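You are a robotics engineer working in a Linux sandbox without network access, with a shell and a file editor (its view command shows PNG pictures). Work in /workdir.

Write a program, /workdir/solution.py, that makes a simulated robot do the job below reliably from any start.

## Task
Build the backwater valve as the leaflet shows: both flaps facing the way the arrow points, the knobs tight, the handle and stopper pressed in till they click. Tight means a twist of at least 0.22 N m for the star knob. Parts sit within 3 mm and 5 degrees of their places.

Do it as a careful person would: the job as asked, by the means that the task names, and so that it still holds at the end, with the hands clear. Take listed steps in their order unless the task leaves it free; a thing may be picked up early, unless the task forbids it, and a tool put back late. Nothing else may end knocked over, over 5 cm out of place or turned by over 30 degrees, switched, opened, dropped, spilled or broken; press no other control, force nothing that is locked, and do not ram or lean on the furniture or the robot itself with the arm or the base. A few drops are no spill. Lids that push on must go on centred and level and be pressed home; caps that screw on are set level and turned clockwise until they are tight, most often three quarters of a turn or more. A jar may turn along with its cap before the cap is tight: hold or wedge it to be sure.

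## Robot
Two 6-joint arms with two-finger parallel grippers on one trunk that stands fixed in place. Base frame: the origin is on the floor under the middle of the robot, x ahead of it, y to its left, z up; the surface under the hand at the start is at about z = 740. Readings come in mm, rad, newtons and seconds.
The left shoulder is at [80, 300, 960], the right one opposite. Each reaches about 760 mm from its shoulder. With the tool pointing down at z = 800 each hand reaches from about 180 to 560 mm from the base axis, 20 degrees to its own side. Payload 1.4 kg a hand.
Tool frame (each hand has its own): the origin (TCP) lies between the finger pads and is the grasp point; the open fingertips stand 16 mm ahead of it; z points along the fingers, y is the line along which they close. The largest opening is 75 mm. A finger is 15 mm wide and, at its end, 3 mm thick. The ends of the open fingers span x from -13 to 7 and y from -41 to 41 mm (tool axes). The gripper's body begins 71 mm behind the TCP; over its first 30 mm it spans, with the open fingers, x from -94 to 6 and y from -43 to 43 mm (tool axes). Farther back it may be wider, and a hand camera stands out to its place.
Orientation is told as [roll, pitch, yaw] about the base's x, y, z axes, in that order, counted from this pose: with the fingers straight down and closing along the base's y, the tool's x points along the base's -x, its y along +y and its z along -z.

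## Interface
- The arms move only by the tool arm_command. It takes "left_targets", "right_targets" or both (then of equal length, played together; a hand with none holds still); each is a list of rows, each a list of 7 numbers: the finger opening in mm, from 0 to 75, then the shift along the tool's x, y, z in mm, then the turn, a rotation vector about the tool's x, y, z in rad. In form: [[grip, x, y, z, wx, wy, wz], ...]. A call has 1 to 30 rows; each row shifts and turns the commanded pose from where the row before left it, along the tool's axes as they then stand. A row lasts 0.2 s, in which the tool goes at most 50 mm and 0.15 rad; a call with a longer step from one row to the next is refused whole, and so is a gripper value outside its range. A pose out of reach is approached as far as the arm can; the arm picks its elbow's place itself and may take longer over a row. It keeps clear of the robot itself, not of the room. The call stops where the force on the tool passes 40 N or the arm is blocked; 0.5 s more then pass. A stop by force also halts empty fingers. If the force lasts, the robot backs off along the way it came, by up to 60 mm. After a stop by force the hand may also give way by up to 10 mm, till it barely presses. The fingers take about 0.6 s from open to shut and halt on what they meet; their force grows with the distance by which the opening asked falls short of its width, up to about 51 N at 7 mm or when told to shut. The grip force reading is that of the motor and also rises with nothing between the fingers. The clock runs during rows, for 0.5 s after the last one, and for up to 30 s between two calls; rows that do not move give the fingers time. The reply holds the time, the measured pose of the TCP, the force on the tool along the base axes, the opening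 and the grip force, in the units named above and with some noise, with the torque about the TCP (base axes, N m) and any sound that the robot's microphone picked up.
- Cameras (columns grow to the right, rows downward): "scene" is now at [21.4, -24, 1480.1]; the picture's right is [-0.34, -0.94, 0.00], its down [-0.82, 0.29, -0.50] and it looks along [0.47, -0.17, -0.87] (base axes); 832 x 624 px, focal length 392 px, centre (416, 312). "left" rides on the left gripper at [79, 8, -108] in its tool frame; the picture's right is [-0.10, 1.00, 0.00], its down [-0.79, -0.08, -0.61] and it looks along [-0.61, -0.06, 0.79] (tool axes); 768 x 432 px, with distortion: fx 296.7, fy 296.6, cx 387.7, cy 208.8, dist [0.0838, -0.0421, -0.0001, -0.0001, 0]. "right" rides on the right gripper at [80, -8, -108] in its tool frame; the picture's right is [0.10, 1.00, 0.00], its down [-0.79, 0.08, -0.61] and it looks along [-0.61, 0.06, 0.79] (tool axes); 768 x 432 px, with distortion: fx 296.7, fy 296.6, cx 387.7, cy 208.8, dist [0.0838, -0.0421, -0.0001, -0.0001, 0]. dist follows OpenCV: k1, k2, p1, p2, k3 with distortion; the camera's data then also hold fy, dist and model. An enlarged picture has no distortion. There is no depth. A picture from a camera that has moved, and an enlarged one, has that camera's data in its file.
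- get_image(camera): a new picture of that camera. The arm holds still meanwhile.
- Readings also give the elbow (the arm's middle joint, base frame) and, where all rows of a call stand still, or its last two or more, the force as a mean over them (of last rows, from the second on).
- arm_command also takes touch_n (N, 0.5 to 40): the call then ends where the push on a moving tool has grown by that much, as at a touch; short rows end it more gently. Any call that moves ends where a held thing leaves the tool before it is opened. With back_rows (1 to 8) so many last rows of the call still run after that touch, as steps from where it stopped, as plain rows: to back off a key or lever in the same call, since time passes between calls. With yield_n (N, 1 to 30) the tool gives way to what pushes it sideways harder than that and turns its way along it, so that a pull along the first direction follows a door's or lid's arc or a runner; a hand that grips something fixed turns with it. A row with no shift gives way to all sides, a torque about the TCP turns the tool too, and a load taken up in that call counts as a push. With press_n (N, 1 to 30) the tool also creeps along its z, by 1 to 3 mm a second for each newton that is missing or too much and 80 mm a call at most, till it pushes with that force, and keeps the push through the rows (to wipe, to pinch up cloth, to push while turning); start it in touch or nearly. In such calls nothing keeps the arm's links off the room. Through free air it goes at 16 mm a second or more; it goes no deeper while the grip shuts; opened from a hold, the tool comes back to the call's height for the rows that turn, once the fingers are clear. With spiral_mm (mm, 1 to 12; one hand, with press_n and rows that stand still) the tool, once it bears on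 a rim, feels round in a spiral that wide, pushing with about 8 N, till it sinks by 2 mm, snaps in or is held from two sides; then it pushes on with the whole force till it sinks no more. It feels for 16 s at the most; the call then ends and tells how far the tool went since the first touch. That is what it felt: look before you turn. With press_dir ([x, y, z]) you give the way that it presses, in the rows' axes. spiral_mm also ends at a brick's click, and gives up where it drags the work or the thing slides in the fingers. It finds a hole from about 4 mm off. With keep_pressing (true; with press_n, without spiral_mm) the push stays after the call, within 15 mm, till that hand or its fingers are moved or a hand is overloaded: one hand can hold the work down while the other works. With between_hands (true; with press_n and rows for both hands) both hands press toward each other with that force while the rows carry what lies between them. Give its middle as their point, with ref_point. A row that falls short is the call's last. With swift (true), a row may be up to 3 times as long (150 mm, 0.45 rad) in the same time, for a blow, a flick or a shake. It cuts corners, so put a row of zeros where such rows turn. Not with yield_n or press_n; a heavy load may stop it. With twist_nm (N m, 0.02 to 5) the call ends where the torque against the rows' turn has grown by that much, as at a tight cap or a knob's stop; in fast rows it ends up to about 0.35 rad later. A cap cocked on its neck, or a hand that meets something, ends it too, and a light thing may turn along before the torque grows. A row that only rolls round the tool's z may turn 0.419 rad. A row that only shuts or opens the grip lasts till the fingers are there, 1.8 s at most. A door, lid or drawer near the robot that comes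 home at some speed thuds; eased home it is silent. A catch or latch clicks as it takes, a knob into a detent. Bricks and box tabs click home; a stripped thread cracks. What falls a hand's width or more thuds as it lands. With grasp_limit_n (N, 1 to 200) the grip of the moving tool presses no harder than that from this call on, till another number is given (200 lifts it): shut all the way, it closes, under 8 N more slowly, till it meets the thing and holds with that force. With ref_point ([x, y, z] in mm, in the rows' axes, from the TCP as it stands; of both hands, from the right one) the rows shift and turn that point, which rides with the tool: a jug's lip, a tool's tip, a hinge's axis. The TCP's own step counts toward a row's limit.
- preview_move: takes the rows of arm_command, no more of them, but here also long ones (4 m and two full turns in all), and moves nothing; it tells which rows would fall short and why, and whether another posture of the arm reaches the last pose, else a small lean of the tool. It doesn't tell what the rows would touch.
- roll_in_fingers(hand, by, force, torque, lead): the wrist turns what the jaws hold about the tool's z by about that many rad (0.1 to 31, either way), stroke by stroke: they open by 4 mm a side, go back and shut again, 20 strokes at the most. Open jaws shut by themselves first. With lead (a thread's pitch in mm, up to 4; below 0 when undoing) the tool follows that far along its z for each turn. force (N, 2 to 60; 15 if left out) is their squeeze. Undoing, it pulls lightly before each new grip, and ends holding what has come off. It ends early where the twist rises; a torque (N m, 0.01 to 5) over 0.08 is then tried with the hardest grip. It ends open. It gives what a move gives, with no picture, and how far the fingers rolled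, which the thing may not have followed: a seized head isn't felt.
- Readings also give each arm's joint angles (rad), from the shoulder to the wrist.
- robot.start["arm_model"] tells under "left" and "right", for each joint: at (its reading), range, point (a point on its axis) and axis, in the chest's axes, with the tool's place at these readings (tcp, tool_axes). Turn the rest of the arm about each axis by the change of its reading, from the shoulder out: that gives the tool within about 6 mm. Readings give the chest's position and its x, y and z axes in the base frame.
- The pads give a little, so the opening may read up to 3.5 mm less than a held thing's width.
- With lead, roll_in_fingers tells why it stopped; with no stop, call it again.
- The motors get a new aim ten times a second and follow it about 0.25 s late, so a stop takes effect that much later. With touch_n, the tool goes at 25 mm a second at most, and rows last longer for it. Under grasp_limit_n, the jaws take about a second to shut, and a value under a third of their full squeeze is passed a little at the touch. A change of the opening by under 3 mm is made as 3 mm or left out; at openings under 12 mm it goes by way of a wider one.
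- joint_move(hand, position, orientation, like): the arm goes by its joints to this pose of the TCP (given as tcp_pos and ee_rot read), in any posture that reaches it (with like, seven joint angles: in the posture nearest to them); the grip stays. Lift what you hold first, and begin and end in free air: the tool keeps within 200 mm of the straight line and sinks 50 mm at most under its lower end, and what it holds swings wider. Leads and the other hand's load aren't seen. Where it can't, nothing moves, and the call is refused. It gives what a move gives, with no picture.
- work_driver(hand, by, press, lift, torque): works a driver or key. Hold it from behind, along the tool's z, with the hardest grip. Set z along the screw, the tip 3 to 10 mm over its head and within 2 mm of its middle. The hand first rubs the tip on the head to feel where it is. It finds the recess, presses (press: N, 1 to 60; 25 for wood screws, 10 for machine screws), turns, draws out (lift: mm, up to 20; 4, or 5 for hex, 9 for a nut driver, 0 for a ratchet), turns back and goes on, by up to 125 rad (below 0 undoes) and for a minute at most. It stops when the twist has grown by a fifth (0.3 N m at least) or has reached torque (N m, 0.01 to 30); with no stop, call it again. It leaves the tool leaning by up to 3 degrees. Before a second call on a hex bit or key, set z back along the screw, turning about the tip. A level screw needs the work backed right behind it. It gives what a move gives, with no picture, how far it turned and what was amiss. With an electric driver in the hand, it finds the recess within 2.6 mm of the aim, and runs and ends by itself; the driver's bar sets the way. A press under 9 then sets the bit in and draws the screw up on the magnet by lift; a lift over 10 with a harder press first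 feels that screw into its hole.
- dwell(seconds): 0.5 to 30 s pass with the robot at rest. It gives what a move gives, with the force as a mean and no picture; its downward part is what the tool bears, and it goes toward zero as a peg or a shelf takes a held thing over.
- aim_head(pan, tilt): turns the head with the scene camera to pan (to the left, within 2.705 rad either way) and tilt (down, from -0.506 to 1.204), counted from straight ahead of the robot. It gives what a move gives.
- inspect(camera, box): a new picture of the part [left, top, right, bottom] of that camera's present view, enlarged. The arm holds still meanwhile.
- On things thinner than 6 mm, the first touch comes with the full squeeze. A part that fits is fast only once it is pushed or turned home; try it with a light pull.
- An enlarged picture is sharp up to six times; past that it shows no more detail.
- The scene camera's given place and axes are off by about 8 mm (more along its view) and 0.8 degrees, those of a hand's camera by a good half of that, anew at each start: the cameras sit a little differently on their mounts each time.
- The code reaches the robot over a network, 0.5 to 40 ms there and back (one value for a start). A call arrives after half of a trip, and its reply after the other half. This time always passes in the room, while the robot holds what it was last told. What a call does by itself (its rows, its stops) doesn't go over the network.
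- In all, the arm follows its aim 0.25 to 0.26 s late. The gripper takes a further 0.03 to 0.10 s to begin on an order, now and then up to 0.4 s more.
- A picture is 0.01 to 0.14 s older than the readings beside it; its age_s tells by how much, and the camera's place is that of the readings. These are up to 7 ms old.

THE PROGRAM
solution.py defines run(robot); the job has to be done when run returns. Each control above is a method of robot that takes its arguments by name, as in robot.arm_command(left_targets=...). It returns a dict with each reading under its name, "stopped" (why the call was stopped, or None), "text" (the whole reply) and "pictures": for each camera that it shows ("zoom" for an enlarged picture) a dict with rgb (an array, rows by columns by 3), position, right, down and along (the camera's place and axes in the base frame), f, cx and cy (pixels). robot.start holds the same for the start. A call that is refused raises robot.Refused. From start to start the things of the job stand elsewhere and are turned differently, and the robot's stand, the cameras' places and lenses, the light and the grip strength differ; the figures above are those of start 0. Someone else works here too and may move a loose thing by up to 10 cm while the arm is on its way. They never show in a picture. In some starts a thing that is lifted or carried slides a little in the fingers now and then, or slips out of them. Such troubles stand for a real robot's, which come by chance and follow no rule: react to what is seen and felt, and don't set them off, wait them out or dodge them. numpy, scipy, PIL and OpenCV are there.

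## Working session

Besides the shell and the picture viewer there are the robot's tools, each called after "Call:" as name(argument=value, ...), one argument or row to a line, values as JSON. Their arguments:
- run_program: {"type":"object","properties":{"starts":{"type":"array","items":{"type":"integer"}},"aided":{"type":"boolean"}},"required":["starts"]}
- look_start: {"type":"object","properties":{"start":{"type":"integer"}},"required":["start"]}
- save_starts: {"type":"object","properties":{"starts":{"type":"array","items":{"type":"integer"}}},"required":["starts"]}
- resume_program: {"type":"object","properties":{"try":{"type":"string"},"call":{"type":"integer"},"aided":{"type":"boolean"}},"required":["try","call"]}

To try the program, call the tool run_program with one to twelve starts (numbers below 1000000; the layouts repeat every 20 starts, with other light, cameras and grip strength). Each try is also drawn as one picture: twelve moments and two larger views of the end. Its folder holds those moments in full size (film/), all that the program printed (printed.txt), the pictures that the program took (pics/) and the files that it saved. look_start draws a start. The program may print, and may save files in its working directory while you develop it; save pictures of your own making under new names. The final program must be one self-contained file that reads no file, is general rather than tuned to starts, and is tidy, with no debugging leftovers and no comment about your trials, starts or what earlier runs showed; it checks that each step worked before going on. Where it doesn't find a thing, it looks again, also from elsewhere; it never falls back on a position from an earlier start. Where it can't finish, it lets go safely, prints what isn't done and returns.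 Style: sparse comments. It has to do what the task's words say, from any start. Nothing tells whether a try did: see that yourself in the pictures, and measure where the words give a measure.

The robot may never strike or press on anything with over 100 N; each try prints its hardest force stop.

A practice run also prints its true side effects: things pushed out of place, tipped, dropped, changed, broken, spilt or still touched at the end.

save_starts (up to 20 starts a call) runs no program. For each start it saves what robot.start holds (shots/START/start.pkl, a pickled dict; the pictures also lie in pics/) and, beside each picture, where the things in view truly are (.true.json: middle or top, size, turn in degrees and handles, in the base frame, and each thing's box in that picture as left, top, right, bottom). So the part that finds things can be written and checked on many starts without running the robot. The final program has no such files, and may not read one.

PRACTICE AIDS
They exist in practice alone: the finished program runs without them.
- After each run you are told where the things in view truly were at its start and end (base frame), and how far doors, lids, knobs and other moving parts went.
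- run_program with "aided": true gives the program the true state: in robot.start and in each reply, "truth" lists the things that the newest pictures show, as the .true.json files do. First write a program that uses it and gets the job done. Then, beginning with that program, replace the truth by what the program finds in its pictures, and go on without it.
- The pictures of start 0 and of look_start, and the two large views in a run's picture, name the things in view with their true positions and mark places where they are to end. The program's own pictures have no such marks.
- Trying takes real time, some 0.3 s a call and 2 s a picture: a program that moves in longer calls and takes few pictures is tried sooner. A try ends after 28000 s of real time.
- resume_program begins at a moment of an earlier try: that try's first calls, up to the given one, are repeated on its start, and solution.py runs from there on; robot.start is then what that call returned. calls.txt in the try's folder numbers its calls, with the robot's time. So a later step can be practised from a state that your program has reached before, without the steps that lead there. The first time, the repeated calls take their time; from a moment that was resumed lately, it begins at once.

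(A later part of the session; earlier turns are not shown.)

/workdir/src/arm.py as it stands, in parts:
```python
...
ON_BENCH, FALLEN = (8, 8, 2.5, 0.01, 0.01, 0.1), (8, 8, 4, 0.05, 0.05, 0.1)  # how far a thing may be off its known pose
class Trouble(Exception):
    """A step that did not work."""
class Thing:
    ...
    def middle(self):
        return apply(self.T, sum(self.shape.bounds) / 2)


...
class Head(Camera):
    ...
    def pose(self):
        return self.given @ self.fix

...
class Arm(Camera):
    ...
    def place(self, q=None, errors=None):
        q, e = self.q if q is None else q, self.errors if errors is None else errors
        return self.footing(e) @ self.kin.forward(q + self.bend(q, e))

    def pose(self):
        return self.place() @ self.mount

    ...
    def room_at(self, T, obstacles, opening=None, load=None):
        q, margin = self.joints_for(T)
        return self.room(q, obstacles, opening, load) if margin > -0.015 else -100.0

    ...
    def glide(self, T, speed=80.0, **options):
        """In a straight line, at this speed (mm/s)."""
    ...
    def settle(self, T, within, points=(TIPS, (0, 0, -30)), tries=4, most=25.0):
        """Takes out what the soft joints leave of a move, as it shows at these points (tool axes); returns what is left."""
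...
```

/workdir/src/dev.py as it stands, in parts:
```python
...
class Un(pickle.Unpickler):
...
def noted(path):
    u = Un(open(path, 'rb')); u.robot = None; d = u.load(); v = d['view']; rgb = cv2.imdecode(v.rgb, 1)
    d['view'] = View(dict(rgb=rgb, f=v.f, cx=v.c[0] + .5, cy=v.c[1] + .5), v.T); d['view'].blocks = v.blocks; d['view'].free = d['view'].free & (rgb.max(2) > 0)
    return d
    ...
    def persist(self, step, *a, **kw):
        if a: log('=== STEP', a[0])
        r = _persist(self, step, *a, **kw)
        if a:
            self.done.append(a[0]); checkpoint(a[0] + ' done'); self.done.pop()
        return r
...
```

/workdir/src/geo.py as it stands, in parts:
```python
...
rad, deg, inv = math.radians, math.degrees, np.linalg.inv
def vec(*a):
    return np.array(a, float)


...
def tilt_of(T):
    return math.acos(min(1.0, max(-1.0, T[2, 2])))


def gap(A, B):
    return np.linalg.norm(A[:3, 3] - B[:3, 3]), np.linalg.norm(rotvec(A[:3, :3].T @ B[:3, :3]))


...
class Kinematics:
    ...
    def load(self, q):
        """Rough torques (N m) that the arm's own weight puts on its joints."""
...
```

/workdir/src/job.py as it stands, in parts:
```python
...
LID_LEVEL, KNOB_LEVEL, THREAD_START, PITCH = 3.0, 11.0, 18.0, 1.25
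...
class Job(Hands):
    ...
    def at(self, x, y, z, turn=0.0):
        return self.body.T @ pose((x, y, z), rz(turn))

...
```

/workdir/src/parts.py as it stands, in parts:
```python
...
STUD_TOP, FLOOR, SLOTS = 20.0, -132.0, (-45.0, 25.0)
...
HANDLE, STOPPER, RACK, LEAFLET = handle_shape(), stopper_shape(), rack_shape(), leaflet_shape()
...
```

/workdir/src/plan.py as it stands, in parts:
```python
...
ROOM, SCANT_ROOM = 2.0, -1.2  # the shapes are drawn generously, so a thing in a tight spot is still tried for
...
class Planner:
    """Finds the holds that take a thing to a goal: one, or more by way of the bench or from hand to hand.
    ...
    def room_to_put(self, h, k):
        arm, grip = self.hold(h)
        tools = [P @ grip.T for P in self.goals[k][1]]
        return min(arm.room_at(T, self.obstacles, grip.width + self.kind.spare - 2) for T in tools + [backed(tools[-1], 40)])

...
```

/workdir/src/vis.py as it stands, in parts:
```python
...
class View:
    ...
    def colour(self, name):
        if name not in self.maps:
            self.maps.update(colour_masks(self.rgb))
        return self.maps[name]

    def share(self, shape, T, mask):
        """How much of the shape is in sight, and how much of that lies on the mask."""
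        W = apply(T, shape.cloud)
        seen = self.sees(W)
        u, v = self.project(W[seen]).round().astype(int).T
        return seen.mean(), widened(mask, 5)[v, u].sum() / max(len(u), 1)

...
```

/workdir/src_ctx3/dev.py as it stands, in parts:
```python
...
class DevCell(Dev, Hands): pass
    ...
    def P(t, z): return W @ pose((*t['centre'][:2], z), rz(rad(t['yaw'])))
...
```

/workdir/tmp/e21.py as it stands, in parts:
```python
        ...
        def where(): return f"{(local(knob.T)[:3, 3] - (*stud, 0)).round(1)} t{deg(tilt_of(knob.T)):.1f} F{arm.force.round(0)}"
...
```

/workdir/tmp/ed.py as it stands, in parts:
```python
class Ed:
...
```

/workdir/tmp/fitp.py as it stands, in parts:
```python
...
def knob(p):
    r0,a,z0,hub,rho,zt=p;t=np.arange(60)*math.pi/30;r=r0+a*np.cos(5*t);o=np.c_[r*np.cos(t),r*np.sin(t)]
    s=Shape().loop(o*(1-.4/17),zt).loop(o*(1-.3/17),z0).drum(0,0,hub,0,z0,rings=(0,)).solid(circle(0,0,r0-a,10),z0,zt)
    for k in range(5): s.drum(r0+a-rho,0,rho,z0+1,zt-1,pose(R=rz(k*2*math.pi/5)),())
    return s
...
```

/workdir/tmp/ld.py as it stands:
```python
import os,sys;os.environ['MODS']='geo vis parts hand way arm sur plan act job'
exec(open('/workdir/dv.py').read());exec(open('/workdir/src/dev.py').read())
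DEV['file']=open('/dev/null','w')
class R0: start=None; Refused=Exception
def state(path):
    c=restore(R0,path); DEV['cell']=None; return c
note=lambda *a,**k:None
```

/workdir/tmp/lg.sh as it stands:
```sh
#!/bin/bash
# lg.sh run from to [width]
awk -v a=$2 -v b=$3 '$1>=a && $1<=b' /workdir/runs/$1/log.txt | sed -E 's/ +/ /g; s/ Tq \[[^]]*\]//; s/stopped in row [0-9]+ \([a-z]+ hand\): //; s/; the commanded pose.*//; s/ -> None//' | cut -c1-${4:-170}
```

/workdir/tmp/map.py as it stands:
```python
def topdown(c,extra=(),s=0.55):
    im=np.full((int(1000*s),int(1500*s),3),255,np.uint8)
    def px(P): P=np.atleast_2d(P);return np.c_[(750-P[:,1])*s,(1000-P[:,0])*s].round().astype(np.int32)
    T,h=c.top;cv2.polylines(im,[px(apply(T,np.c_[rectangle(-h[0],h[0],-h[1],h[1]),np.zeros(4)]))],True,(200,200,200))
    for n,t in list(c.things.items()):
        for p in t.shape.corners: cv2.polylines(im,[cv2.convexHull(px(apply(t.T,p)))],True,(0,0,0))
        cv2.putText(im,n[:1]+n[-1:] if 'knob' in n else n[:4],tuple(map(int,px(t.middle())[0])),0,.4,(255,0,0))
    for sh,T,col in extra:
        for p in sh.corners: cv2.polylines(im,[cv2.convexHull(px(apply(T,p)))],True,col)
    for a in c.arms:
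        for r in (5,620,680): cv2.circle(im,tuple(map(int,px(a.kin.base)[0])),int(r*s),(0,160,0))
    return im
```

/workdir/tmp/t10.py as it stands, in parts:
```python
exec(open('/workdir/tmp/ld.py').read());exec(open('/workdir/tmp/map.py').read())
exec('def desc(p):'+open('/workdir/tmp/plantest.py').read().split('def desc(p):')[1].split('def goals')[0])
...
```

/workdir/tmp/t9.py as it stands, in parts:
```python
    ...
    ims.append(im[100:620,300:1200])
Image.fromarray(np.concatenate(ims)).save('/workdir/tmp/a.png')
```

```bash
cd /workdir && tmp/lg.sh 032_start57 617 632 220 | grep -v "review\|~ " | grep "send\|glide\|STOP\|fit_str\|start_thr\|screw" | head -20; grep -E "^ *(622|625|628|630|646) .*send" runs/032_start57/log.txt | cut -c1-200; echo; for r in 45 48 51 53 56 57; do echo "== $r"; awk '/ screw /{n=0; printf "\n screw@%s:",$1} /send .*twist_nm/{n++; if(s){printf " [%d %s]",n,($0~/0.36/)?"T":"s"}; s=0} /torque grew/{s=1}' runs/032_start$r/log.txt; echo; done; cat src/arm.py | sed -n 1,337p | grep -n "def " 
```

```text
 618 1046s R glide <104.7,70.8,37.4 y-44 t118> 20 touch_n=14 | at [104.6 71.1 39.2] lag [0.3 0.1 1.9] open 35.8 F [ 1. -0. 0.] 
 621 1053s send {} | at [106.4 71.7 39. ] lag [4.9 1.1 7.7] open 35.8 F [6. 2. 2.]
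 621 1053s screw right (97.00 77.00) 18.00 1.26
 621 1053s fit_strokes right <105.5,71.4,30.4 y-41 t118> [ 650.36 -135.92 901. ] 1.26
 621 1053s `fit_strokes -> (0.00 0) 
 621 1053s start_thread right <105.5,71.4,37.4 y-41 t118> [ 650.36 -135.92 908. ]
 622 1056s send {'twist_nm': 0.25} | at [102. 69. 37.7] lag [ 6.8 2.5 10.8] open 35.8 F [2. 0. 3.]
 623 1057s R glide <102.9,68.7,46.4 y-62 t118> 30 | at [103.9 69.4 40.5] lag [ 0.6 -0.9 -5.8] open 35.8 F [ 8. 4. -11.] 
 624 1058s R glide <102.9,68.7,37.4 y-62 t118> 30 | at [103.8 69.5 38.3] lag [ 0.8 -0.8 1. ] open 35.8 F [-1. -0. 2.] 
 624 1058s `start_thread -> 0.37 
 625 1060s STOPPED the torque grew by the amount asked
 625 1060s send {'twist_nm': 0.25} | at [97.8 67.5 39.3] lag [0. 0. 0.] open 36.5 F [1. 1. 2.]
 628 1063s STOPPED the torque grew by the amount asked
 628 1063s send {'twist_nm': 0.36} | at [97.5 66.8 37.8] lag [0. 0. 0.] open 36.2 F [-1. -0. 2.]
 630 1066s STOPPED the torque grew by the amount asked
 630 1066s send {'twist_nm': 0.36} | at [104.5 67.1 36.1] lag [0. 0. 0.] open 54.1 F [ 1. -0. -1.]
 630 1066s TROUBLE in screw : the right hand itself is blocked at the knob 2
 632 1073s R glide <104.7,50.3,54.9 y-83 t119> 40 | at [104. 51.4 53.7] lag [ 1.1 0.7 -1.2] open 54.1 F [ 2. 1. -0.] 
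 622  1056s     send {'twist_nm': 0.25} | at [102.   69.   37.7] lag [ 6.8  2.5 10.8] open 35.8 F [2. 0. 3.] Tq [ 0.04 -0.23  0.05]
 625  1060s   send {'twist_nm': 0.25} | at [97.8 67.5 39.3] lag [0. 0. 0.] open 36.5 F [1. 1. 2.] Tq [-0.28  0.27  0.08]
 628  1063s   send {'twist_nm': 0.36} | at [97.5 66.8 37.8] lag [0. 0. 0.] open 36.2 F [-1. -0.  2.] Tq [0.04 0.02 0.09]
 630  1066s   send {'twist_nm': 0.36} | at [104.5  67.1  36.1] lag [0. 0. 0.] open 54.1 F [ 1. -0. -1.] Tq [-0.01  0.05 -0.03]
 646  1098s     send {'twist_nm': 0.25} | at [103.7  71.8  41.2] lag [0. 0. 0.] open 37.1 F [1. 0. 2.] Tq [ 0.14  0.   -0.04]

== 45

 screw@451: [31 s] [32 T]
 screw@680: [31 s] [32 T]
 screw@850: [31 s] [32 T]
 screw@1054: [31 s] [32 T]
== 48

 screw@412: [61 s] [62 T]
== 51

 screw@304: [31 s] [32 T]
 screw@461: [61 s] [62 T]
 screw@737: [31 s] [32 T]
 screw@899: [31 s] [32 T]
== 53

 screw@392: [31 s] [32 T]
 screw@558: [31 s] [32 T]
 screw@727: [31 s] [32 T]
 screw@883: [31 s] [32 T]
== 56

 screw@341: [31 s] [32 T]
 screw@498: [31 s] [32 T]
 screw@661: [31 s] [32 T]
 screw@825: [31 s] [32 T]
== 57

 screw@300: [61 s] [62 T]
 screw@621: [2 s] [3 T] [4 T]
 screw@630:
 screw@645: [1 s] [31 s] [32 T]
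 screw@807: [31 s] [32 T]
 screw@966: [31 s] [32 T]
22:    def __init__(self, name, shape, T, play=ON_BENCH):
26:    def corners(self):
29:    def middle(self):
34:    def __init__(self, cell, name):
38:    def sight(self, T=None):
45:    def blank(self):
48:    def look(self, points=None, margin=0.0):
59:    def box(self, points, margin):
75:    def __init__(self, cell):
80:    def pose(self):
83:    def turn(self, pan, tilt):
93:    def __init__(self, cell, hand):
104:    def folded(self, outward, forward=0.0):
108:    def take(self, reply):
118:    def bend(self, q, e):
122:    def footing(self, e):
126:    def place(self, q=None, errors=None):
130:    def pose(self):
133:    def joints_for(self, T):
141:    def margins(self, T):
147:    def aim_for(self, T, force=None, at=None):
154:    def learn(self, T, fit):
161:        def misfit(x):
177:    def shape(self, opening=None, camera=True):
181:    def links(self, q):
188:    def bodies(self, q=None, opening=None):
192:    def blocks(self, q):
196:    def room(self, q, obstacles, opening=None, load=None):
204:    def room_at(self, T, obstacles, opening=None, load=None):
208:    def way_out(self, T, obstacles, opening=None):
224:    def send(self, aims, **options):
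240:    def travel(self, goal, want=25.0):
256:    def paced(self, leg):
268:    def glide(self, T, speed=80.0, **options):
278:    def settle(self, T, within, points=(TIPS, (0, 0, -30)), tries=4, most=25.0):
290:    def fingers(self, opening):
294:    def retire(self):
303:    def __init__(self, robot):
308:    def call(self, tool, **arguments):
324:    def other(self, arm):
327:    def obstacles(self, arm=None, without=()):
333:    def blocks(self, camera):
```

```bash
cd /workdir && sed -n 88,337p src/arm.py
```

```text
class Arm(Camera):
    """Poses are true ones, unless they are called read or aim: those are as the motors tell them."""

    def __init__(self, cell, hand):
        super().__init__(cell, hand)
        self.kin = Kinematics(cell.robot.start, hand)
        self.take(cell.robot.start)
        self.aim, self.grip = self.read, OPEN
        self.errors, self.sightings = np.zeros(len(ERROR_SIZES)), []
        self.mount = self.mount_prior = inv(self.read) @ camera_pose(self.wide)
        self.mount_sizes = vec(4, 4, 4, 0.007, 0.007, 0.007)
        self.held, self.hold, self.grasp, self.taken, self.local = None, None, np.eye(4), np.eye(4), np.eye(4)
        self.sure, self.askew = None, False

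    def folded(self, outward, forward=0.0):
        """A posture that keeps the hand high over all that may stand on the bench."""
        return vec(-outward * self.kin.sign, forward - 0.3, 1.7 - forward, 1.2, 0, 0)

    def take(self, reply):
        h = self.name
        if h + "_tcp_pos" in reply:
            self.read = pose(reply[h + "_tcp_pos"], Rotation.from_euler("xyz", reply[h + "_ee_rot"]).as_matrix() @ DOWN_POSE)
            self.q = self.kin.solve(self.read)[0]
            self.opening = float(reply[h + "_opening"])
            self.force, self.torque = vec(*reply[h + "_contact_force"]), vec(*reply[h + "_ft_torque"])

    # ---- what the joints' errors do

    def bend(self, q, e):
        load = self.kin.load(q)
        return e[:6] + e[6:12] * load + e[12:18] * np.tanh(load / 0.1)

    def footing(self, e):
        """Where the arm stands, with the correction that holds near its present posture."""
        return self.local @ twisted(np.eye(4), e[18:24], self.kin.base)

    def place(self, q=None, errors=None):
        q, e = self.q if q is None else q, self.errors if errors is None else errors
        return self.footing(e) @ self.kin.forward(q + self.bend(q, e))

    def pose(self):
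        return self.place() @ self.mount

    def joints_for(self, T):
        """The motors' angles for a tool pose, and their margin from the limits."""
        true, margin = self.kin.solve(inv(self.footing(self.errors)) @ T)
        if margin < -0.4:
            return true, margin
        q = true - self.bend(true - self.errors[:6], self.errors)
        return q, min(self.kin.margin(q), margin + 0.05 if true[2] > FORE_BEND else margin)

    def margins(self, T):
        """The same margin, roughly, for many poses."""
        q, margin = self.kin.solve(inv(self.footing(self.errors)) @ T)
        motors = self.kin.margin(q - self.bend(vec(0, 0.7, 1.1, 0.6, 0, 0), self.errors))
        return np.where(q[..., 2] > FORE_BEND, np.minimum(motors, margin + 0.05), margin)

    def aim_for(self, T, force=None, at=None):
        """With a force: the aim at which the springy joints push so at a point, while the tool is held at T."""
        q = self.joints_for(T)[0]
        if force is not None:
            q = q + self.kin.levers(q, apply(inv(T), at)) @ force / SPRINGS
        return self.kin.forward(np.clip(q, self.kin.low + 0.005, self.kin.high - 0.005))

    def learn(self, T, fit):
        """Takes in how a thing known to be at T was seen from here; the fit turns about the tool."""
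        slop = np.diag(vec(0.7, 0.7, 0.7, 0.002, 0.002, 0.002) ** 2)
        weight = np.linalg.cholesky(np.linalg.inv(2 * fit.spread() + slop)).T
        self.sightings.append((self.q, T @ inv(fit.T) @ self.pose(), weight))
        sizes = np.r_[ERROR_SIZES, self.mount_sizes]

        def misfit(x):
            out, mount = [x / sizes], twisted(self.mount_prior, x[-6:], TIPS)
            for q, camera, weight in self.sightings:
                tool = self.place(q, x)
                r = weight @ twist_between(camera, tool @ mount, tool[:3, 3])
                out.append(r / (1 + r @ r / 25) ** 0.25)
            return np.concatenate(out)

        x, steps = np.r_[self.errors, twist_between(self.mount_prior, self.mount, TIPS)], np.diag(sizes / 100)
        for _ in range(3):
            r = misfit(x)
            x = x - steps @ np.linalg.lstsq(np.array([misfit(x + d) - r for d in steps]).T, r, rcond=None)[0]
        self.errors, self.mount = x[:-6], twisted(self.mount_prior, x[-6:], TIPS)

    # ---- room

    def shape(self, opening=None, camera=True):
        opening = self.opening if opening is None else opening
        return hand_shape(self.name if camera else None, 2 * round(opening / 2))

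    def links(self, q):
        """The shoulder, the elbow, the forearm's two ends, the wrist, and the motor that stands out there."""
        q = q + self.errors[:6]
        shoulder, elbow, pitch, wrist = self.kin.chain(q)[0] + self.errors[18:21]
        inward = [(rz(q[0]) @ ry(q[1:k].sum()))[:, 0] for k in (3, 4)]
        return np.array([shoulder, elbow, elbow - 60 * inward[0], pitch, wrist, wrist - 58 * inward[1]])

    def bodies(self, q=None, opening=None):
        q = self.q if q is None else q
        return [(self.shape(opening), self.place(q)), (link_shape(self.links(q)), np.eye(4))]

    def blocks(self, q):
        hand, links = self.bodies(q)
        return {self.name: (*hand, 2.5 if self.sightings else 12.0), self.name + " arm": (*links, 5.0)}

    def room(self, q, obstacles, opening=None, load=None):
        """How far the arm, its hand and a load (points in tool axes) stay from the obstacles and the table."""
        hand, balls = self.shape(opening).cloud, link_balls(self.links(q))
        points = np.r_[apply(self.place(q), hand if load is None else np.r_[hand, load]), balls[:, :3]]
        radius = np.r_[np.zeros(len(points) - len(balls)), balls[:, 3]]
        return min([(points[:, 2] - radius).min() - TABLE] +
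                   [shape.clearance(apply(inv(T), points), radius) for shape, T in obstacles])

    def room_at(self, T, obstacles, opening=None, load=None):
        q, margin = self.joints_for(T)
        return self.room(q, obstacles, opening, load) if margin > -0.015 else -100.0

    def way_out(self, T, obstacles, opening=None):
        """The direction in which the open hand is best drawn back from this pose, and the room it has there."""
        ways = [unit(up * UP - T[:3, 2]) for up in (1, 0, 9)]
        ways += [unit(way + 0.45 * rz(a)[:, 0]) for way in ways[::2] for a in np.arange(8) * math.pi / 4]
        best = (ways[0], -math.inf)
        for way in ways:
            room = math.inf
            for by, more in ((BACK_OFF, -4), (30, 0), (12, 1), (21, 0), (5, 2), (42, 0)):
                room = min(room, self.room_at(shifted(T, by * way), obstacles, opening) + more) if room > best[1] else room
            best = max(best, (way, room), key=lambda option: option[1])
            if best[1] > 4.5:
                break
        return best

    # ---- moving

    def send(self, aims, **options):
        """Returns why the move was cut short, if it was."""
        aims = list(aims)
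        while aims:
            rows, last = [], self.aim
            while aims and len(rows) < 30:
                d, a = gap(last, aims[0])
                n = int(max(d / 48, a / 0.147)) + 1
                before, last = last, aims.pop(0) if n == 1 else blend(last, aims[0], 1 / n)
                step = inv(before) @ last
                rows.append([float(v) for v in (self.grip, *step[:3, 3], *rotvec(step))])
            reply = self.cell.call("arm_command", **{self.name + "_targets": rows}, **options)
            self.aim = self.read if reply["stopped"] or "out of reach" in reply["text"] else last
            if reply["stopped"]:
                return reply["stopped"]

    def travel(self, goal, want=25.0):
        """To a tool pose or to joint angles, round what is in the way."""
        self.local, self.sure = np.eye(4), None
        if goal.ndim == 2:
            goal, margin = self.joints_for(goal)
            if margin < -0.03:
                raise Trouble(f"out of the {self.name} arm's reach")
        legs = self.held and Route(self, goal, want / 3, 0.05).low_and_level()
        legs = legs or Route(self, goal, want, 0.2).around() or Route(self, goal, want / 2, 0.05).around()
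        if not legs:
            raise Trouble(f"no clear way for the {self.name} arm")
        self.aim, aims = self.read, [aim for leg in legs for aim in self.paced(np.array(leg))]
        stop = self.send(aims + aims[-1:])
        if stop:
            raise Trouble(f"the {self.name} arm was stopped on its way: {stop}")

    def paced(self, leg):
        """A row's aim after another along the postures: slower with a load, at both ends and near the full stretch."""
        stride, swing = (22, 0.07) if self.held else (38, 0.115)
        fine = np.concatenate([np.linspace(a, b, int(length(a, b) / 8) + 1, endpoint=False) for a, b in zip(leg, leg[1:])] + [leg[-1:]])
        poses = self.kin.forwards(fine)[1]
        rows = [max(d / stride, turn / swing, 1e-6) for d, turn in map(gap, poses, poses[1:])] / np.clip(fine[1:, 2] + 0.1, 0.5, 1)
        clock = np.r_[0, np.cumsum(rows)]
        k = np.arange(math.ceil(clock[-1]) + 5)
        speed = np.cumsum(np.minimum(np.minimum(k + 1, k[::-1] + 1) / 6, 1))
        at = np.transpose([np.interp(clock[-1] * speed / speed[-1], clock, joint) for joint in fine.T])
        return list(self.kin.forwards(at)[1])

    def glide(self, T, speed=80.0, **options):
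        """In a straight line, at this speed (mm/s)."""
        start, goal = self.aim, self.aim_for(T)
        (d, a), way = gap(start, goal), goal[:3, 3] - start[:3, 3]
        n = math.ceil(max(d / (0.2 * speed), a / min(0.12, 0.0012 * speed), 0.5))
        stop = self.send([blend(start, goal, k / n) for k in range(1, n + 1)] + [goal], **options)
        if stop and "on the row's line" in stop:
            self.aim = blend(start, goal, np.clip((self.read - start)[:3, 3] @ way / (d * d + 1e-6), 0, 1))
        return stop

    def settle(self, T, within, points=(TIPS, (0, 0, -30)), tries=4, most=25.0):
        """Takes out what the soft joints leave of a move, as it shows at these points (tool axes); returns what is left."""
        goal = self.aim_for(T)
        for k in range(tries + 1):
            off = np.linalg.norm((apply(self.read, points) - apply(goal, points)) * (1, 1, 0.5), axis=1).max()
            if off < within or off > most or k == tries or np.linalg.norm(self.force) > 12:
                self.aim = blend(goal, self.read, 0.5)
                return off
            self.aim = blend(goal, self.read, 0.7 if k else 1.0)
            if self.send([goal, goal]):
                return math.inf

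    def fingers(self, opening):
        self.grip = float(np.clip(opening, 0, OPEN))
        self.send([self.aim] * 2)

    def retire(self):
        rest = self.folded(0 if self.held else 1.2)
        if np.abs(self.q - rest).max() > 0.1:
            self.travel(rest)


class Cell:
    """The robot and what is known of the things round it."""

    def __init__(self, robot):
        self.robot, self.things, self.heard, self.rng = robot, {}, "", np.random.default_rng(0)
        self.arms = [Arm(self, hand) for hand in HANDS]
        self.head = Head(self)

    def call(self, tool, **arguments):
        try:
            reply = getattr(self.robot, tool)(**arguments)
        except self.robot.Refused as why:
            raise Trouble(f"the robot refused a call: {why}")
        self.heard += " ".join(line for line in reply["text"].splitlines() if "heard" in line)
        for arm in self.arms:
            arm.take(reply)
        for arm in self.arms:
            if arm.held and arm.opening < arm.hold.width - 4.5:
                lost, arm.held = self.things.pop(arm.held.name), None
                raise Trouble(f"the {lost.name} slipped out of the fingers")
            if arm.held:
                arm.held.T = arm.place() @ arm.grasp
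        return reply

    def other(self, arm):
        return self.arms[arm is self.arms[0]]

    def obstacles(self, arm=None, without=()):
        """With an arm: what it has to keep clear of now. Without: what stands on the bench."""
        skip = [*without, *([arm.held] if arm else [a.held for a in self.arms])]
        found = [(STAND, np.eye(4))] + [(t.shape, t.T) for t in self.things.values() if t not in skip]
        return found + (self.other(arm).bodies() if arm else [])

    def blocks(self, camera):
        found = {"shelf": (SHELF, np.eye(4), 5.0), **{t.name: (t.shape, t.T, 0.5) for t in self.things.values()}}
        for arm in self.arms:
            found.update({arm.name: (arm.shape(camera=False), arm.place(), 1.5)} if arm.name == camera else arm.blocks(arm.q))
        return found
```

```bash
cd /workdir && cat > tmp/a1.py <<'E'
exec(open('/workdir/tmp/ld.py').read())
import glob
f=sorted(glob.glob('runs/032_start45/state_*.pkl'),key=lambda s:int(s.split('_')[-1][:-4]))
print(f)
c=state([x for x in f if x.endswith('219.pkl') or x.endswith('220.pkl')][0])
g=c.things['gasket']; arm=c.arms[0]
goals=[(0,[c.at(0,0,z,a) for z in (42,STUD_TOP+5,8.5)]) for a in (0,math.pi)]
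p=Planner(c,g,goals); plan=_solve(p)
_,a,grip=plan[0]; h=[k for k in p.checked if k[0]=='put' and p.checked[k]>2][-1]; print(p.checked)
for d in [(0,0,0),(0,0,.7),(0,0,1.5),(0,0,-1),(1,0,0),(-1,0,0),(0,1,0),(0,-1,0)]:
    print(d,[round(arm.room_at(P@pose(-vec(*d))@grip.T,p.obstacles,36),1) for P in goals[0][1]])
d=noted(sorted(glob.glob('runs/032_start53/n0019_way*'))[0]); v=d['view']
m=v.colour('red'); im=np.hstack([v.rgb, np.where(m[...,None]>0,255,v.rgb//2).astype(np.uint8)]); cv2.imwrite('tmp/a.jpg',cv2.resize(im,None,fx=.6,fy=.6)[...,::-1])
E
python3 tmp/a1.py; grep -n "def colour" -A22 src/vis.py
```

```text
['runs/032_start45/state_62.pkl', 'runs/032_start45/state_158.pkl', 'runs/032_start45/state_219.pkl', 'runs/032_start45/state_373.pkl', 'runs/032_start45/state_412.pkl', 'runs/032_start45/state_580.pkl', 'runs/032_start45/state_810.pkl', 'runs/032_start45/state_979.pkl', 'runs/032_start45/state_1184.pkl', 'runs/032_start45/state_1259.pkl', 'runs/032_start45/state_1304.pkl']
{('place', 282, 0): np.float64(6.548766798801296), ('put', 282, 0): np.float64(3.001683871495743), ('place', 338, 0): np.float64(6.548962346196333), ('put', 338, 0): np.float64(3.000268089661631), ('place', 366, 0): np.float64(1.0114070475657968), ('put', 366, 1): np.float64(3.0022575618834253), ('place', 281, 0): np.float64(6.548705664964302), ('put', 281, 0): np.float64(3.0014439606686665), ('place', 337, 0): np.float64(6.54887943773889), ('put', 337, 0): np.float64(3.0000449582773854), ('place', 339, 0): np.float64(6.549057631946027), ('put', 339, 0): np.float64(3.000478303211139)}
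(0, 0, 0) [np.float64(36.5), np.float64(19.5), np.float64(3.0)]
(0, 0, 0.7) [np.float64(35.8), np.float64(18.8), np.float64(2.3)]
(0, 0, 1.5) [np.float64(35.0), np.float64(18.0), np.float64(2.0)]
(0, 0, -1) [np.float64(37.5), np.float64(20.5), np.float64(4.0)]
(1, 0, 0) [np.float64(36.5), np.float64(19.5), np.float64(3.0)]
(-1, 0, 0) [np.float64(36.5), np.float64(19.5), np.float64(3.0)]
(0, 1, 0) [np.float64(36.5), np.float64(19.5), np.float64(3.0)]
(0, -1, 0) [np.float64(36.5), np.float64(19.5), np.float64(3.0)]
155:def colour_masks(rgb):
156-    """The parts' colours, told against the wood of the bench."""
157-    c, wood = np.log(cv2.GaussianBlur(rgb.astype(np.float32), (0, 0), 0.8) + 12), vec(0.18, 0.34, 5.4)
158-    tint = np.stack([c[..., 0] - c[..., 1], c[..., 1] - c[..., 2], c.max(2)], -1)
159-    near = (np.abs(tint - wood) < (0.13, 0.17, 0.3)).all(2)
160-    redder, yellower, lighter = np.moveaxis(tint - (np.median(tint[near], 0) if near.mean() > 0.02 else wood), 2, 0)
161-    wood = (np.abs(redder) < 0.12) & (np.abs(yellower) < 0.15) & (lighter > -0.45)
162-    return {"wood": wood, "other": ~wood, "grey": ~wood & (redder < 0.2) & (yellower < 0),
163-            "dark": (redder < 0.25) & (lighter < -0.55) & (yellower < np.clip(-0.4 - 0.55 * lighter, -0.1, 0.3)),
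164-            "red": (redder > 0.4) & (yellower < 0.45 * redder - 0.22) & (lighter > -1.1),
165-            "orange": (redder > 0.12) & (yellower > -0.25) & (yellower < redder + 0.3) & ((lighter > -0.35) | (redder > 0.45)),
166-            "yellow": (yellower > np.maximum(0.3, 2 * redder + 0.2)) & (lighter > -0.8),
167-            "white": (yellower < -0.13) & (redder < 0.02) & (lighter > -0.4)}
168-
169-
170-def widened(mask, size):
171-    return cv2.dilate(mask.astype(np.uint8), np.ones((size, size)))
172-
173-
174-def patches(mask, opening=3):
175-    """The pixels of each connected patch."""
176-    labels = ndimage.label(cv2.morphologyEx(mask.astype(np.uint8), cv2.MORPH_OPEN, np.ones((opening, opening))))[0]
177-    return [(np.argwhere(labels[box] == k + 1) + [s.start for s in box])[:, ::-1] for k, box in enumerate(ndimage.find_objects(labels))]
--
269:    def colour(self, name):
270-        if name not in self.maps:
271-            self.maps.update(colour_masks(self.rgb))
272-        return self.maps[name]
273-
274-    def share(self, shape, T, mask):
275-        """How much of the shape is in sight, and how much of that lies on the mask."""
276-        W = apply(T, shape.cloud)
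277-        seen = self.sees(W)
278-        u, v = self.project(W[seen]).round().astype(int).T
279-        return seen.mean(), widened(mask, 5)[v, u].sum() / max(len(u), 1)
280-
281-    def silhouette(self, shape, T):
282-        filled = np.zeros(self.free.shape, np.uint8)
283-        for corners in shape.corners:
284-            cv2.fillConvexPoly(filled, cv2.convexHull(self.project(apply(T, corners)).astype(np.int32)), 1)
285-        return filled
286-
287-    def overlap(self, shape, T, colour, centre):
288-        """How well the shape's silhouette agrees with the pixels of this colour round the centre."""
289-        radius, filled = int(self.pixels(centre, 0.8 * math.dist(*shape.bounds))), self.silhouette(shape, T)
290-        found = self.colour(colour) * cv2.circle(0 * filled, self.project(centre).astype(int), radius, 1, -1)
291-        return (found & filled).sum() / max((found | filled).sum(), 1)
```

View /workdir/tmp/a.jpg

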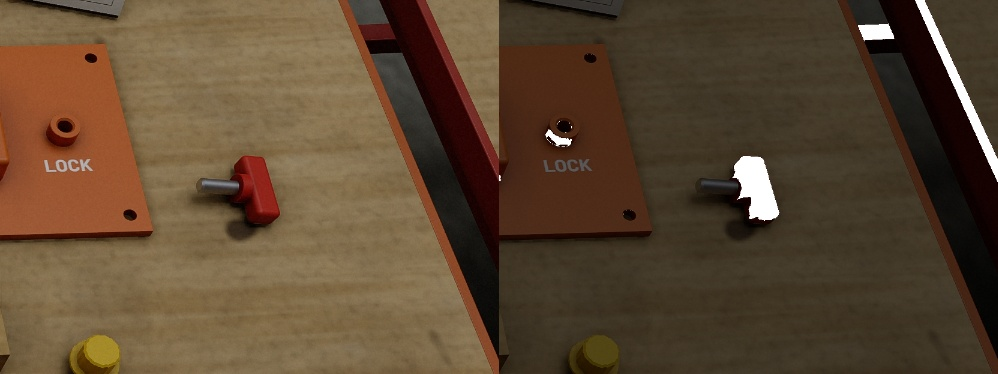

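```bash
cd /workdir && cp -r src src_032 && cat > tmp/p1.py <<'E'
exec(open('/workdir/tmp/ed.py').read())
e=Ed('vis'); e('& (lighter > -1.1),','& (lighter > -1.45),')
e=Ed('sur'); e('''    return sort.colour == "other" or view.share(sort.shape, T, view.colour(sort.colour))[1] > share''',
'''    painted = 0.75 if sort.shape is HANDLE else 1.0
    return sort.colour == "other" or view.share(sort.shape, T, view.colour(sort.colour))[1] > share * painted''')
e=Ed('job'); e('self.persist(self.survey, tries=2)','self.persist(self.survey, tries=4)')
e('self.fit_cover, 0.0, 8.5,','self.fit_cover, 0.0, 9.5,')
e('''            if stop and firm:
''','''            if stop and firm:
                if height == THREAD_START and sunk < height - KNOB_LEVEL - 0.6:
                    raise Trouble(f"the {knob.name} sticks before it is down")
''')
e=Ed('plan'); e('''self.room_to_put(h, k) if what == "put" else''','''self.room_to_put(h, k) + 1.2 * had if what == "put" else''')
e('''            least = SCANT_ROOM if (what, k) == ("place", 0) else ROOM
''','''            least, had = SCANT_ROOM if (what, k) == ("place", 0) else ROOM, self.slack[h % len(self.grips)] > 0
''')
e=Ed('act'); e('''        if arm.glide(T, speed, touch_n=14) or arm.settle(T, 1.2) > 6:
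''','''        stop = arm.glide(T, speed, touch_n=14)
        if gap(arm.place(), T)[0] > 3.5 if stop else arm.settle(T, 1.2) > 6:
''')
E
python3 tmp/p1.py; cat tmp/fplan.py; cat > tmp/fmap.py <<'E'
exec(open('/workdir/tmp/ld.py').read()); exec(open('/workdir/tmp/map.py').read())
import glob
ims=[]
for f in sys.argv[1:]:
    u=Un(open(f'tmp/found_{f}.pkl','rb')); u.robot=R0; d=u.load(); c,name=d if isinstance(d,tuple) else (d,None)
    t=[t for t in c.things.values() if t.play is not ON_BENCH and tuple(t.play)!=tuple(ON_BENCH)]
    im=topdown(c,[(x.shape,x.T,(0,0,255)) for x in t],0.42)[20:330,40:590].copy(); cv2.putText(im,f,(5,300),0,.6,(0,0,0)); ims.append(im)
    print(f,[(x.name,x.middle().round().tolist(),round(deg(tilt_of(x.T))),'x.z',round(x.T[2,0],2)) for x in t])
while len(ims)%3: ims.append(255+0*ims[0])
cv2.imwrite('tmp/a.png',np.vstack([np.hstack(ims[i:i+3]) for i in range(0,len(ims),3)]))
E
grep -n "GATE = " -B2 -A10 src/parts.py | head -40; grep -n "STOPPER = \|HANDLE = \|KNOB = " -A3 src/parts.py
```

```text
import sys; A=sys.argv; sys.argv=A[:1]
exec(open('/workdir/tmp/ld.py').read())
import glob
s=open('/workdir/tmp/plantest.py').read(); exec(s[s.index('def desc'):s.index("if __name__")])
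for f in sorted(glob.glob(f"/workdir/tmp/found_{os.environ.get('RUN','030')}_*.pkl")):
    tag='/'.join(f[:-4].split('_')[-2:])
    if A[1]!='all' and tag not in A[1].split(',') and tag.split('/')[0] not in A[1].split(','): continue
    u=Un(open(f,'rb'));u.robot=None;d=u.load(); c,n=d['cell'],d['name']; th=c.things[n]; t=time.time()
    if len(A)>2: 
        for k in list(c.things):
            if k in GATES+['gasket'] and k!=n and c.things[k].T[2,3]<800 and k in c.done: del c.things[k]
    pl=Planner(c,th,goals(c,n))
    try: p=pl.solve(); r=f'{pl.total:.1f} '+desc(p)
    except Trouble: 
        q=Planner(c,th,goals(c,n)); r=f'NONE reach {np.isfinite(q.rest[0]).sum()} first {q.first_cost():.1f}'
    print(tag,n[:7],apply(inv(c.body.T),th.middle()).round().astype(int),f't{deg(tilt_of(th.T)):.0f} {time.time()-t:.0f}s',r,flush=True)
118:BODY, LID, GASKET, GATE, KNOB = body_shape(), lid_shape(), gasket_shape(), gate_shape(), knob_shape()
119-HANDLE, STOPPER, RACK, LEAFLET = handle_shape(), stopper_shape(), rack_shape(), leaflet_shape()
120-BLOCK = Shape().box(-35, 35, -35, 35, 0, 34).ring(0, 0, 7, 34)
121-REST = Shape().box(-65, -55, -88, 88, 0, 16, False).box(55, 65, -88, 88, 0, 16, False).box(-55, 55, -10, 10, 0, 16, False)
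```

```bash
cd /workdir && sed -i "s/c,name=d if isinstance(d,tuple) else (d,None)/c,name=d['cell'],d['name']/; s/t=\[t for t in c.things.values() if t.play.*/t=[c.things[name]]/" tmp/fmap.py && python3 tmp/fmap.py 031_11_190 031_19_97 031_5_88 031_17_225 031_13_675 031_16_892 031_11_1153 031_17_1301 031_13_643; sed -n 62,149p src/parts.py; cat src/hand.py
```

```text
031_11_190 [('black gate', [472.0, 289.0, 761.0], 90, 'x.z', np.float64(1.0))]
031_19_97 [('steel gate', [598.0, -261.0, 761.0], 98, 'x.z', np.float64(0.98))]
031_5_88 [('steel gate', [515.0, 197.0, 765.0], 91, 'x.z', np.float64(1.0))]
031_17_225 [('black gate', [411.0, 126.0, 765.0], 92, 'x.z', np.float64(-0.95))]
031_13_675 [('stopper', [692.0, 234.0, 756.0], 104, 'x.z', np.float64(0.94))]
031_16_892 [('stopper', [815.0, -17.0, 757.0], 106, 'x.z', np.float64(0.96))]
031_11_1153 [('stopper', [395.0, -310.0, 757.0], 106, 'x.z', np.float64(0.96))]
031_17_1301 [('stopper', [511.0, -288.0, 757.0], 106, 'x.z', np.float64(0.96))]
031_13_643 [('handle', [216.0, 365.0, 752.0], 98, 'x.z', np.float64(0.0))]
        s.loop(rectangle(-110, 110, -90, 90), z).loop(rectangle(-82, 82, -64, 64), z)
    for x, y in STUDS:
        s.ring(x, y, 4.55, 3)
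    return s


def gate_shape():
    """Origin in the middle of the lower edge, x to the flap's side."""
    plate = [(0, -59.2), (0, 59.2), (-3, 62.2), (-116.7, 62.2), (-116.7, -62.2), (-3, -62.2)]
    s = Shape().loop(plate, -3, ALONG_X).loop(plate, 3, ALONG_X).solid(plate, -3, 3, ALONG_X).ring(-56, 0, 44, -3, ALONG_X)
    s.box(-6.3, 6.3, -21.7, 21.7, 111.4, 130.3).box(3, 11.5, -15.8, 15.8, 99.6, 108.9, False)
    s.loop(rectangle(-108.9, -99.6, -15.8, 15.8), 11.5, ALONG_X)
    return s.drum(-58, 0, 48.5, 3, 6.6, ALONG_X, (1,), False).drum(-58, 0, 19.8, 6.6, 9.6, ALONG_X, (1,), False)


def gate_marks():
    """What tells a gate's faces apart."""
    s = gate_shape()
    s.lines = [(a, b) for a, b in s.lines if max(abs(a[1]), abs(b[1])) < 55 and max(a[2], b[2]) < 110]
    return s


def knob_shape():
    """A lobe lies along x."""
    a = np.arange(60) * math.pi / 30
    star = (16.8 + 2.45 * np.cos(5 * a))[:, None] * np.c_[np.cos(a), np.sin(a)]
    s = Shape().loop(star * 1.005, 25.1).loop(star * 0.99, 12.35).drum(0, 0, 8.85, 0, 12.35, rings=(0,))
    for k in range(5):
        s.solid(np.r_[[(0, 0)], star[np.arange(-6, 7, 2) + 12 * k] * 0.98], 12.5, 24.9)
        s.drum(LOBE_AT, 0, LOBE, 13.4, 24.1, pose(R=rz(k * FIFTH)), ())
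    return s


def handle_shape():
    """Origin at the end of the shaft, the bar along x."""
    s = Shape().drum(0, 0, 4, 0, 1.5, rings=(), sides=False).drum(0, 0, 5.5, 1.5, 31, rings=(0,)).drum(0, 0, 11, 31, 39, rings=(0,))
    return s.rounded((-27.6, -8, 39), (27.6, 8, 57.6), 3.6)


def stopper_shape():
    s = Shape().drum(0, 0, 11.9, 0, 11.5, rings=(0,)).drum(0, 0, 17.5, 11.5, 14.1)
    return s.drum(0, 0, 12.9, 14.1, 30.5, rings=(1,)).ring(0, 0, 11.4, 32)


def rack_shape():
    s = Shape().box(-60, 60, -70, 70, 0, 10)
    for x, dx, y in itertools.product((-35, 35), (-9, 9), (-61.5, 61.5)):
        s.box(x + dx - 5, x + dx + 5, y - 8.5, y + 8.5, 10, 45, False)
    return s


def leaflet_shape():
    board = [(-210, -96, 0), (210, -96, 0), (210, 38, 265), (-210, 38, 265)]
    return Shape().path(board, closed=True).hull(board + [(-210, 97, 0), (210, 97, 0)])


BODY, LID, GASKET, GATE, KNOB = body_shape(), lid_shape(), gasket_shape(), gate_shape(), knob_shape()
HANDLE, STOPPER, RACK, LEAFLET = handle_shape(), stopper_shape(), rack_shape(), leaflet_shape()
BLOCK = Shape().box(-35, 35, -35, 35, 0, 34).ring(0, 0, 7, 34)
REST = Shape().box(-65, -55, -88, 88, 0, 16, False).box(55, 65, -88, 88, 0, 16, False).box(-55, 55, -10, 10, 0, 16, False)

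# A rest is a way of lying on the bench, with the turn after which it looks the same; marks tell like ends apart.
Sort = collections.namedtuple("Sort", "shape colour area support rests marks", defaults=[None])


def rest(shape, period, R=np.eye(3), level=TABLE):
    middle, lowest = R @ sum(shape.bounds) / 2, (np.concatenate(shape.corners) @ R[2]).min()
    return pose((-middle[0], -middle[1], level - lowest), R), rad(period)


def tipped(shape, *tilts):
    return [rest(shape, 360, ry(-rad(tilt))) for tilt in tilts]


GATE_SORT = Sort(GATE, "other", 14000, 0.5, [rest(GATE, 360, ry(rad(2)), TABLE + 10)] + tipped(GATE, 88, -93), gate_marks())
KNOB_SORT = Sort(KNOB, "dark", 1100, 0.58, [rest(KNOB, 72), rest(KNOB, 72, rx(math.pi))] + tipped(KNOB, 56, 90))
BODY_SORT = Sort(BODY, "orange", 60000, 0.55, [(pose((0, 0, FLANGE)), 2 * math.pi)], flow_marks())
GATES, KNOBS = ["steel gate", "black gate"], [f"knob {k + 1}" for k in range(4)]
SORTS = {
    "leaflet": Sort(LEAFLET, "white", 90000, 0.45, [rest(LEAFLET, 140)]),
    "lid": Sort(LID, "orange", 36000, 0.55, [rest(LID, 360)], lid_marks()),
    "gasket": Sort(GASKET, "dark", 17000, 0.55, [rest(GASKET, 180, level=TABLE + 16), rest(GASKET, 180)]),
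    **dict.fromkeys(GATES, GATE_SORT),
    **dict.fromkeys(KNOBS, KNOB_SORT),
    "handle": Sort(HANDLE, "red", 1200, 0.52, [rest(HANDLE, 360, rx(rad(98))), rest(HANDLE, 180), rest(HANDLE, 180, rx(math.pi))]),
    "stopper": Sort(STOPPER, "yellow", 1000, 0.55, [rest(STOPPER, 0), rest(STOPPER, 0, rx(math.pi))] + tipped(STOPPER, 63, 106)),
    "block": Sort(BLOCK, "other", 500, 0.62, [rest(BLOCK, 90)]),
}


# ---------------------------------------------------------------- the hands

FINGER_LEVELS = [(16, -5, 2.8), (13, -9, 3.2), (-17, -30, 6.3), (-34, -41, 13.2), (-46, -50, 19), (-52, -60, 25), (-62, -92, 27)]
OPEN = 75.0
TIPS = vec(0, 0, 12)
CAMERA_SIDE = {"left": 8.0, "right": -8.0}


@functools.lru_cache(None)
def hand_shape(hand, opening):
    """In tool axes; with no hand named, without the camera."""
    s = Shape()
    for side in (-1, 1):
        for levels in (FINGER_LEVELS[:3], FINGER_LEVELS[2:5], FINGER_LEVELS[4:]):
            s.hull([(x, side * (opening / 2 + y), z) for z, back, thick in levels for x in (back, 6.5) for y in (0, thick)])
    wide = max(opening / 2 + 27, 45)
    s.box(-94, 10, -wide, wide, -80, -60, False).box(-95, 12, -44.5, 44.5, -101, -80, False)
    s.solid(circle(-44, 0, 32, 12), -205, -100)
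    underside = np.zeros((0, 3))
    if hand:
        y = CAMERA_SIDE[hand]
        camera = pose((89, y, -120), ry(-0.657))
        underside = apply(camera, list(itertools.product([13], (-9, -3, 3, 9), (-9, -3, 3, 9))))
        s.hull([(x, y + d, z + e) for x, z in ((-15, -135), (88, -121)) for d in (-7, 7) for e in (-7, 7)])
        s.hull(list(itertools.product((-13, 13), repeat=3)), camera)
    z = np.arange(16.0, -18, -3)
    back, thick = (np.interp(-z, [-level[0] for level in FINGER_LEVELS], [level[k] for level in FINGER_LEVELS]) for k in (1, 2))
    rim = np.r_[np.c_[back, thick, z], np.c_[0 * z + 6.5, thick, z], [(x, 2.8, 16) for x in (-2, 1, 4)]]
    s.cloud = np.concatenate([s.cloud, underside] + [(rim * (1, k, 1) + (0, opening / 2, 0)) * (1, side, 1) for k in (0, 1) for side in (-1, 1)])
    return s


def finger_outline():
    """The open fingers' edges as the hand's own camera sees them."""
    s, half = Shape(), OPEN / 2
    for side in (-1, 1):
        inner = [(4.2, 15.5), (-7.5, 14), (-12.8, 8), (-19.5, 0), (-25.2, -10), (-31.8, -20), (-40.6, -34)]
        outer = [(3.9, 3.1, 15), (5.4, 3.3, 8), (5.9, 4.4, 0), (5.9, 6.1, -10), (7.9, 6.2, -17), (7.9, 10, -26), (7.9, 14.9, -38)]
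        s.path([(x, side * half, z) for x, z in inner]).path([(x, side * (half + y), z) for x, y, z in outer])
        for _ in range(8):
            s.path([(4.2, side * (half + 0.6), 16), (4.2, side * (half + 2), 16)])
    s.corners.append(np.reshape(s.lines, (-1, 3)))
    return s


def link_balls(joints):
    """Balls (centre, radius) that cover the elbow, the forearm, the wrist and its motor."""
    _, elbow, forearm, pitch, wrist, motor = joints
    return np.c_[np.r_[np.linspace(forearm, pitch, 8), [elbow, (pitch + wrist) / 2, wrist, motor]], [42] * 7 + [44, 52, 36, 33, 41]]


def link_shape(joints):
    s = Shape()
    for a, b, r in zip(joints, joints[1:], (58, 55, 48, 45, 44)):
        s.hull([p + r * unit(vec(*d)) for p in (a, b) for d in itertools.product((-1, 0, 1), repeat=3) if sum(map(abs, d)) in (1, 3)])
    return s
```

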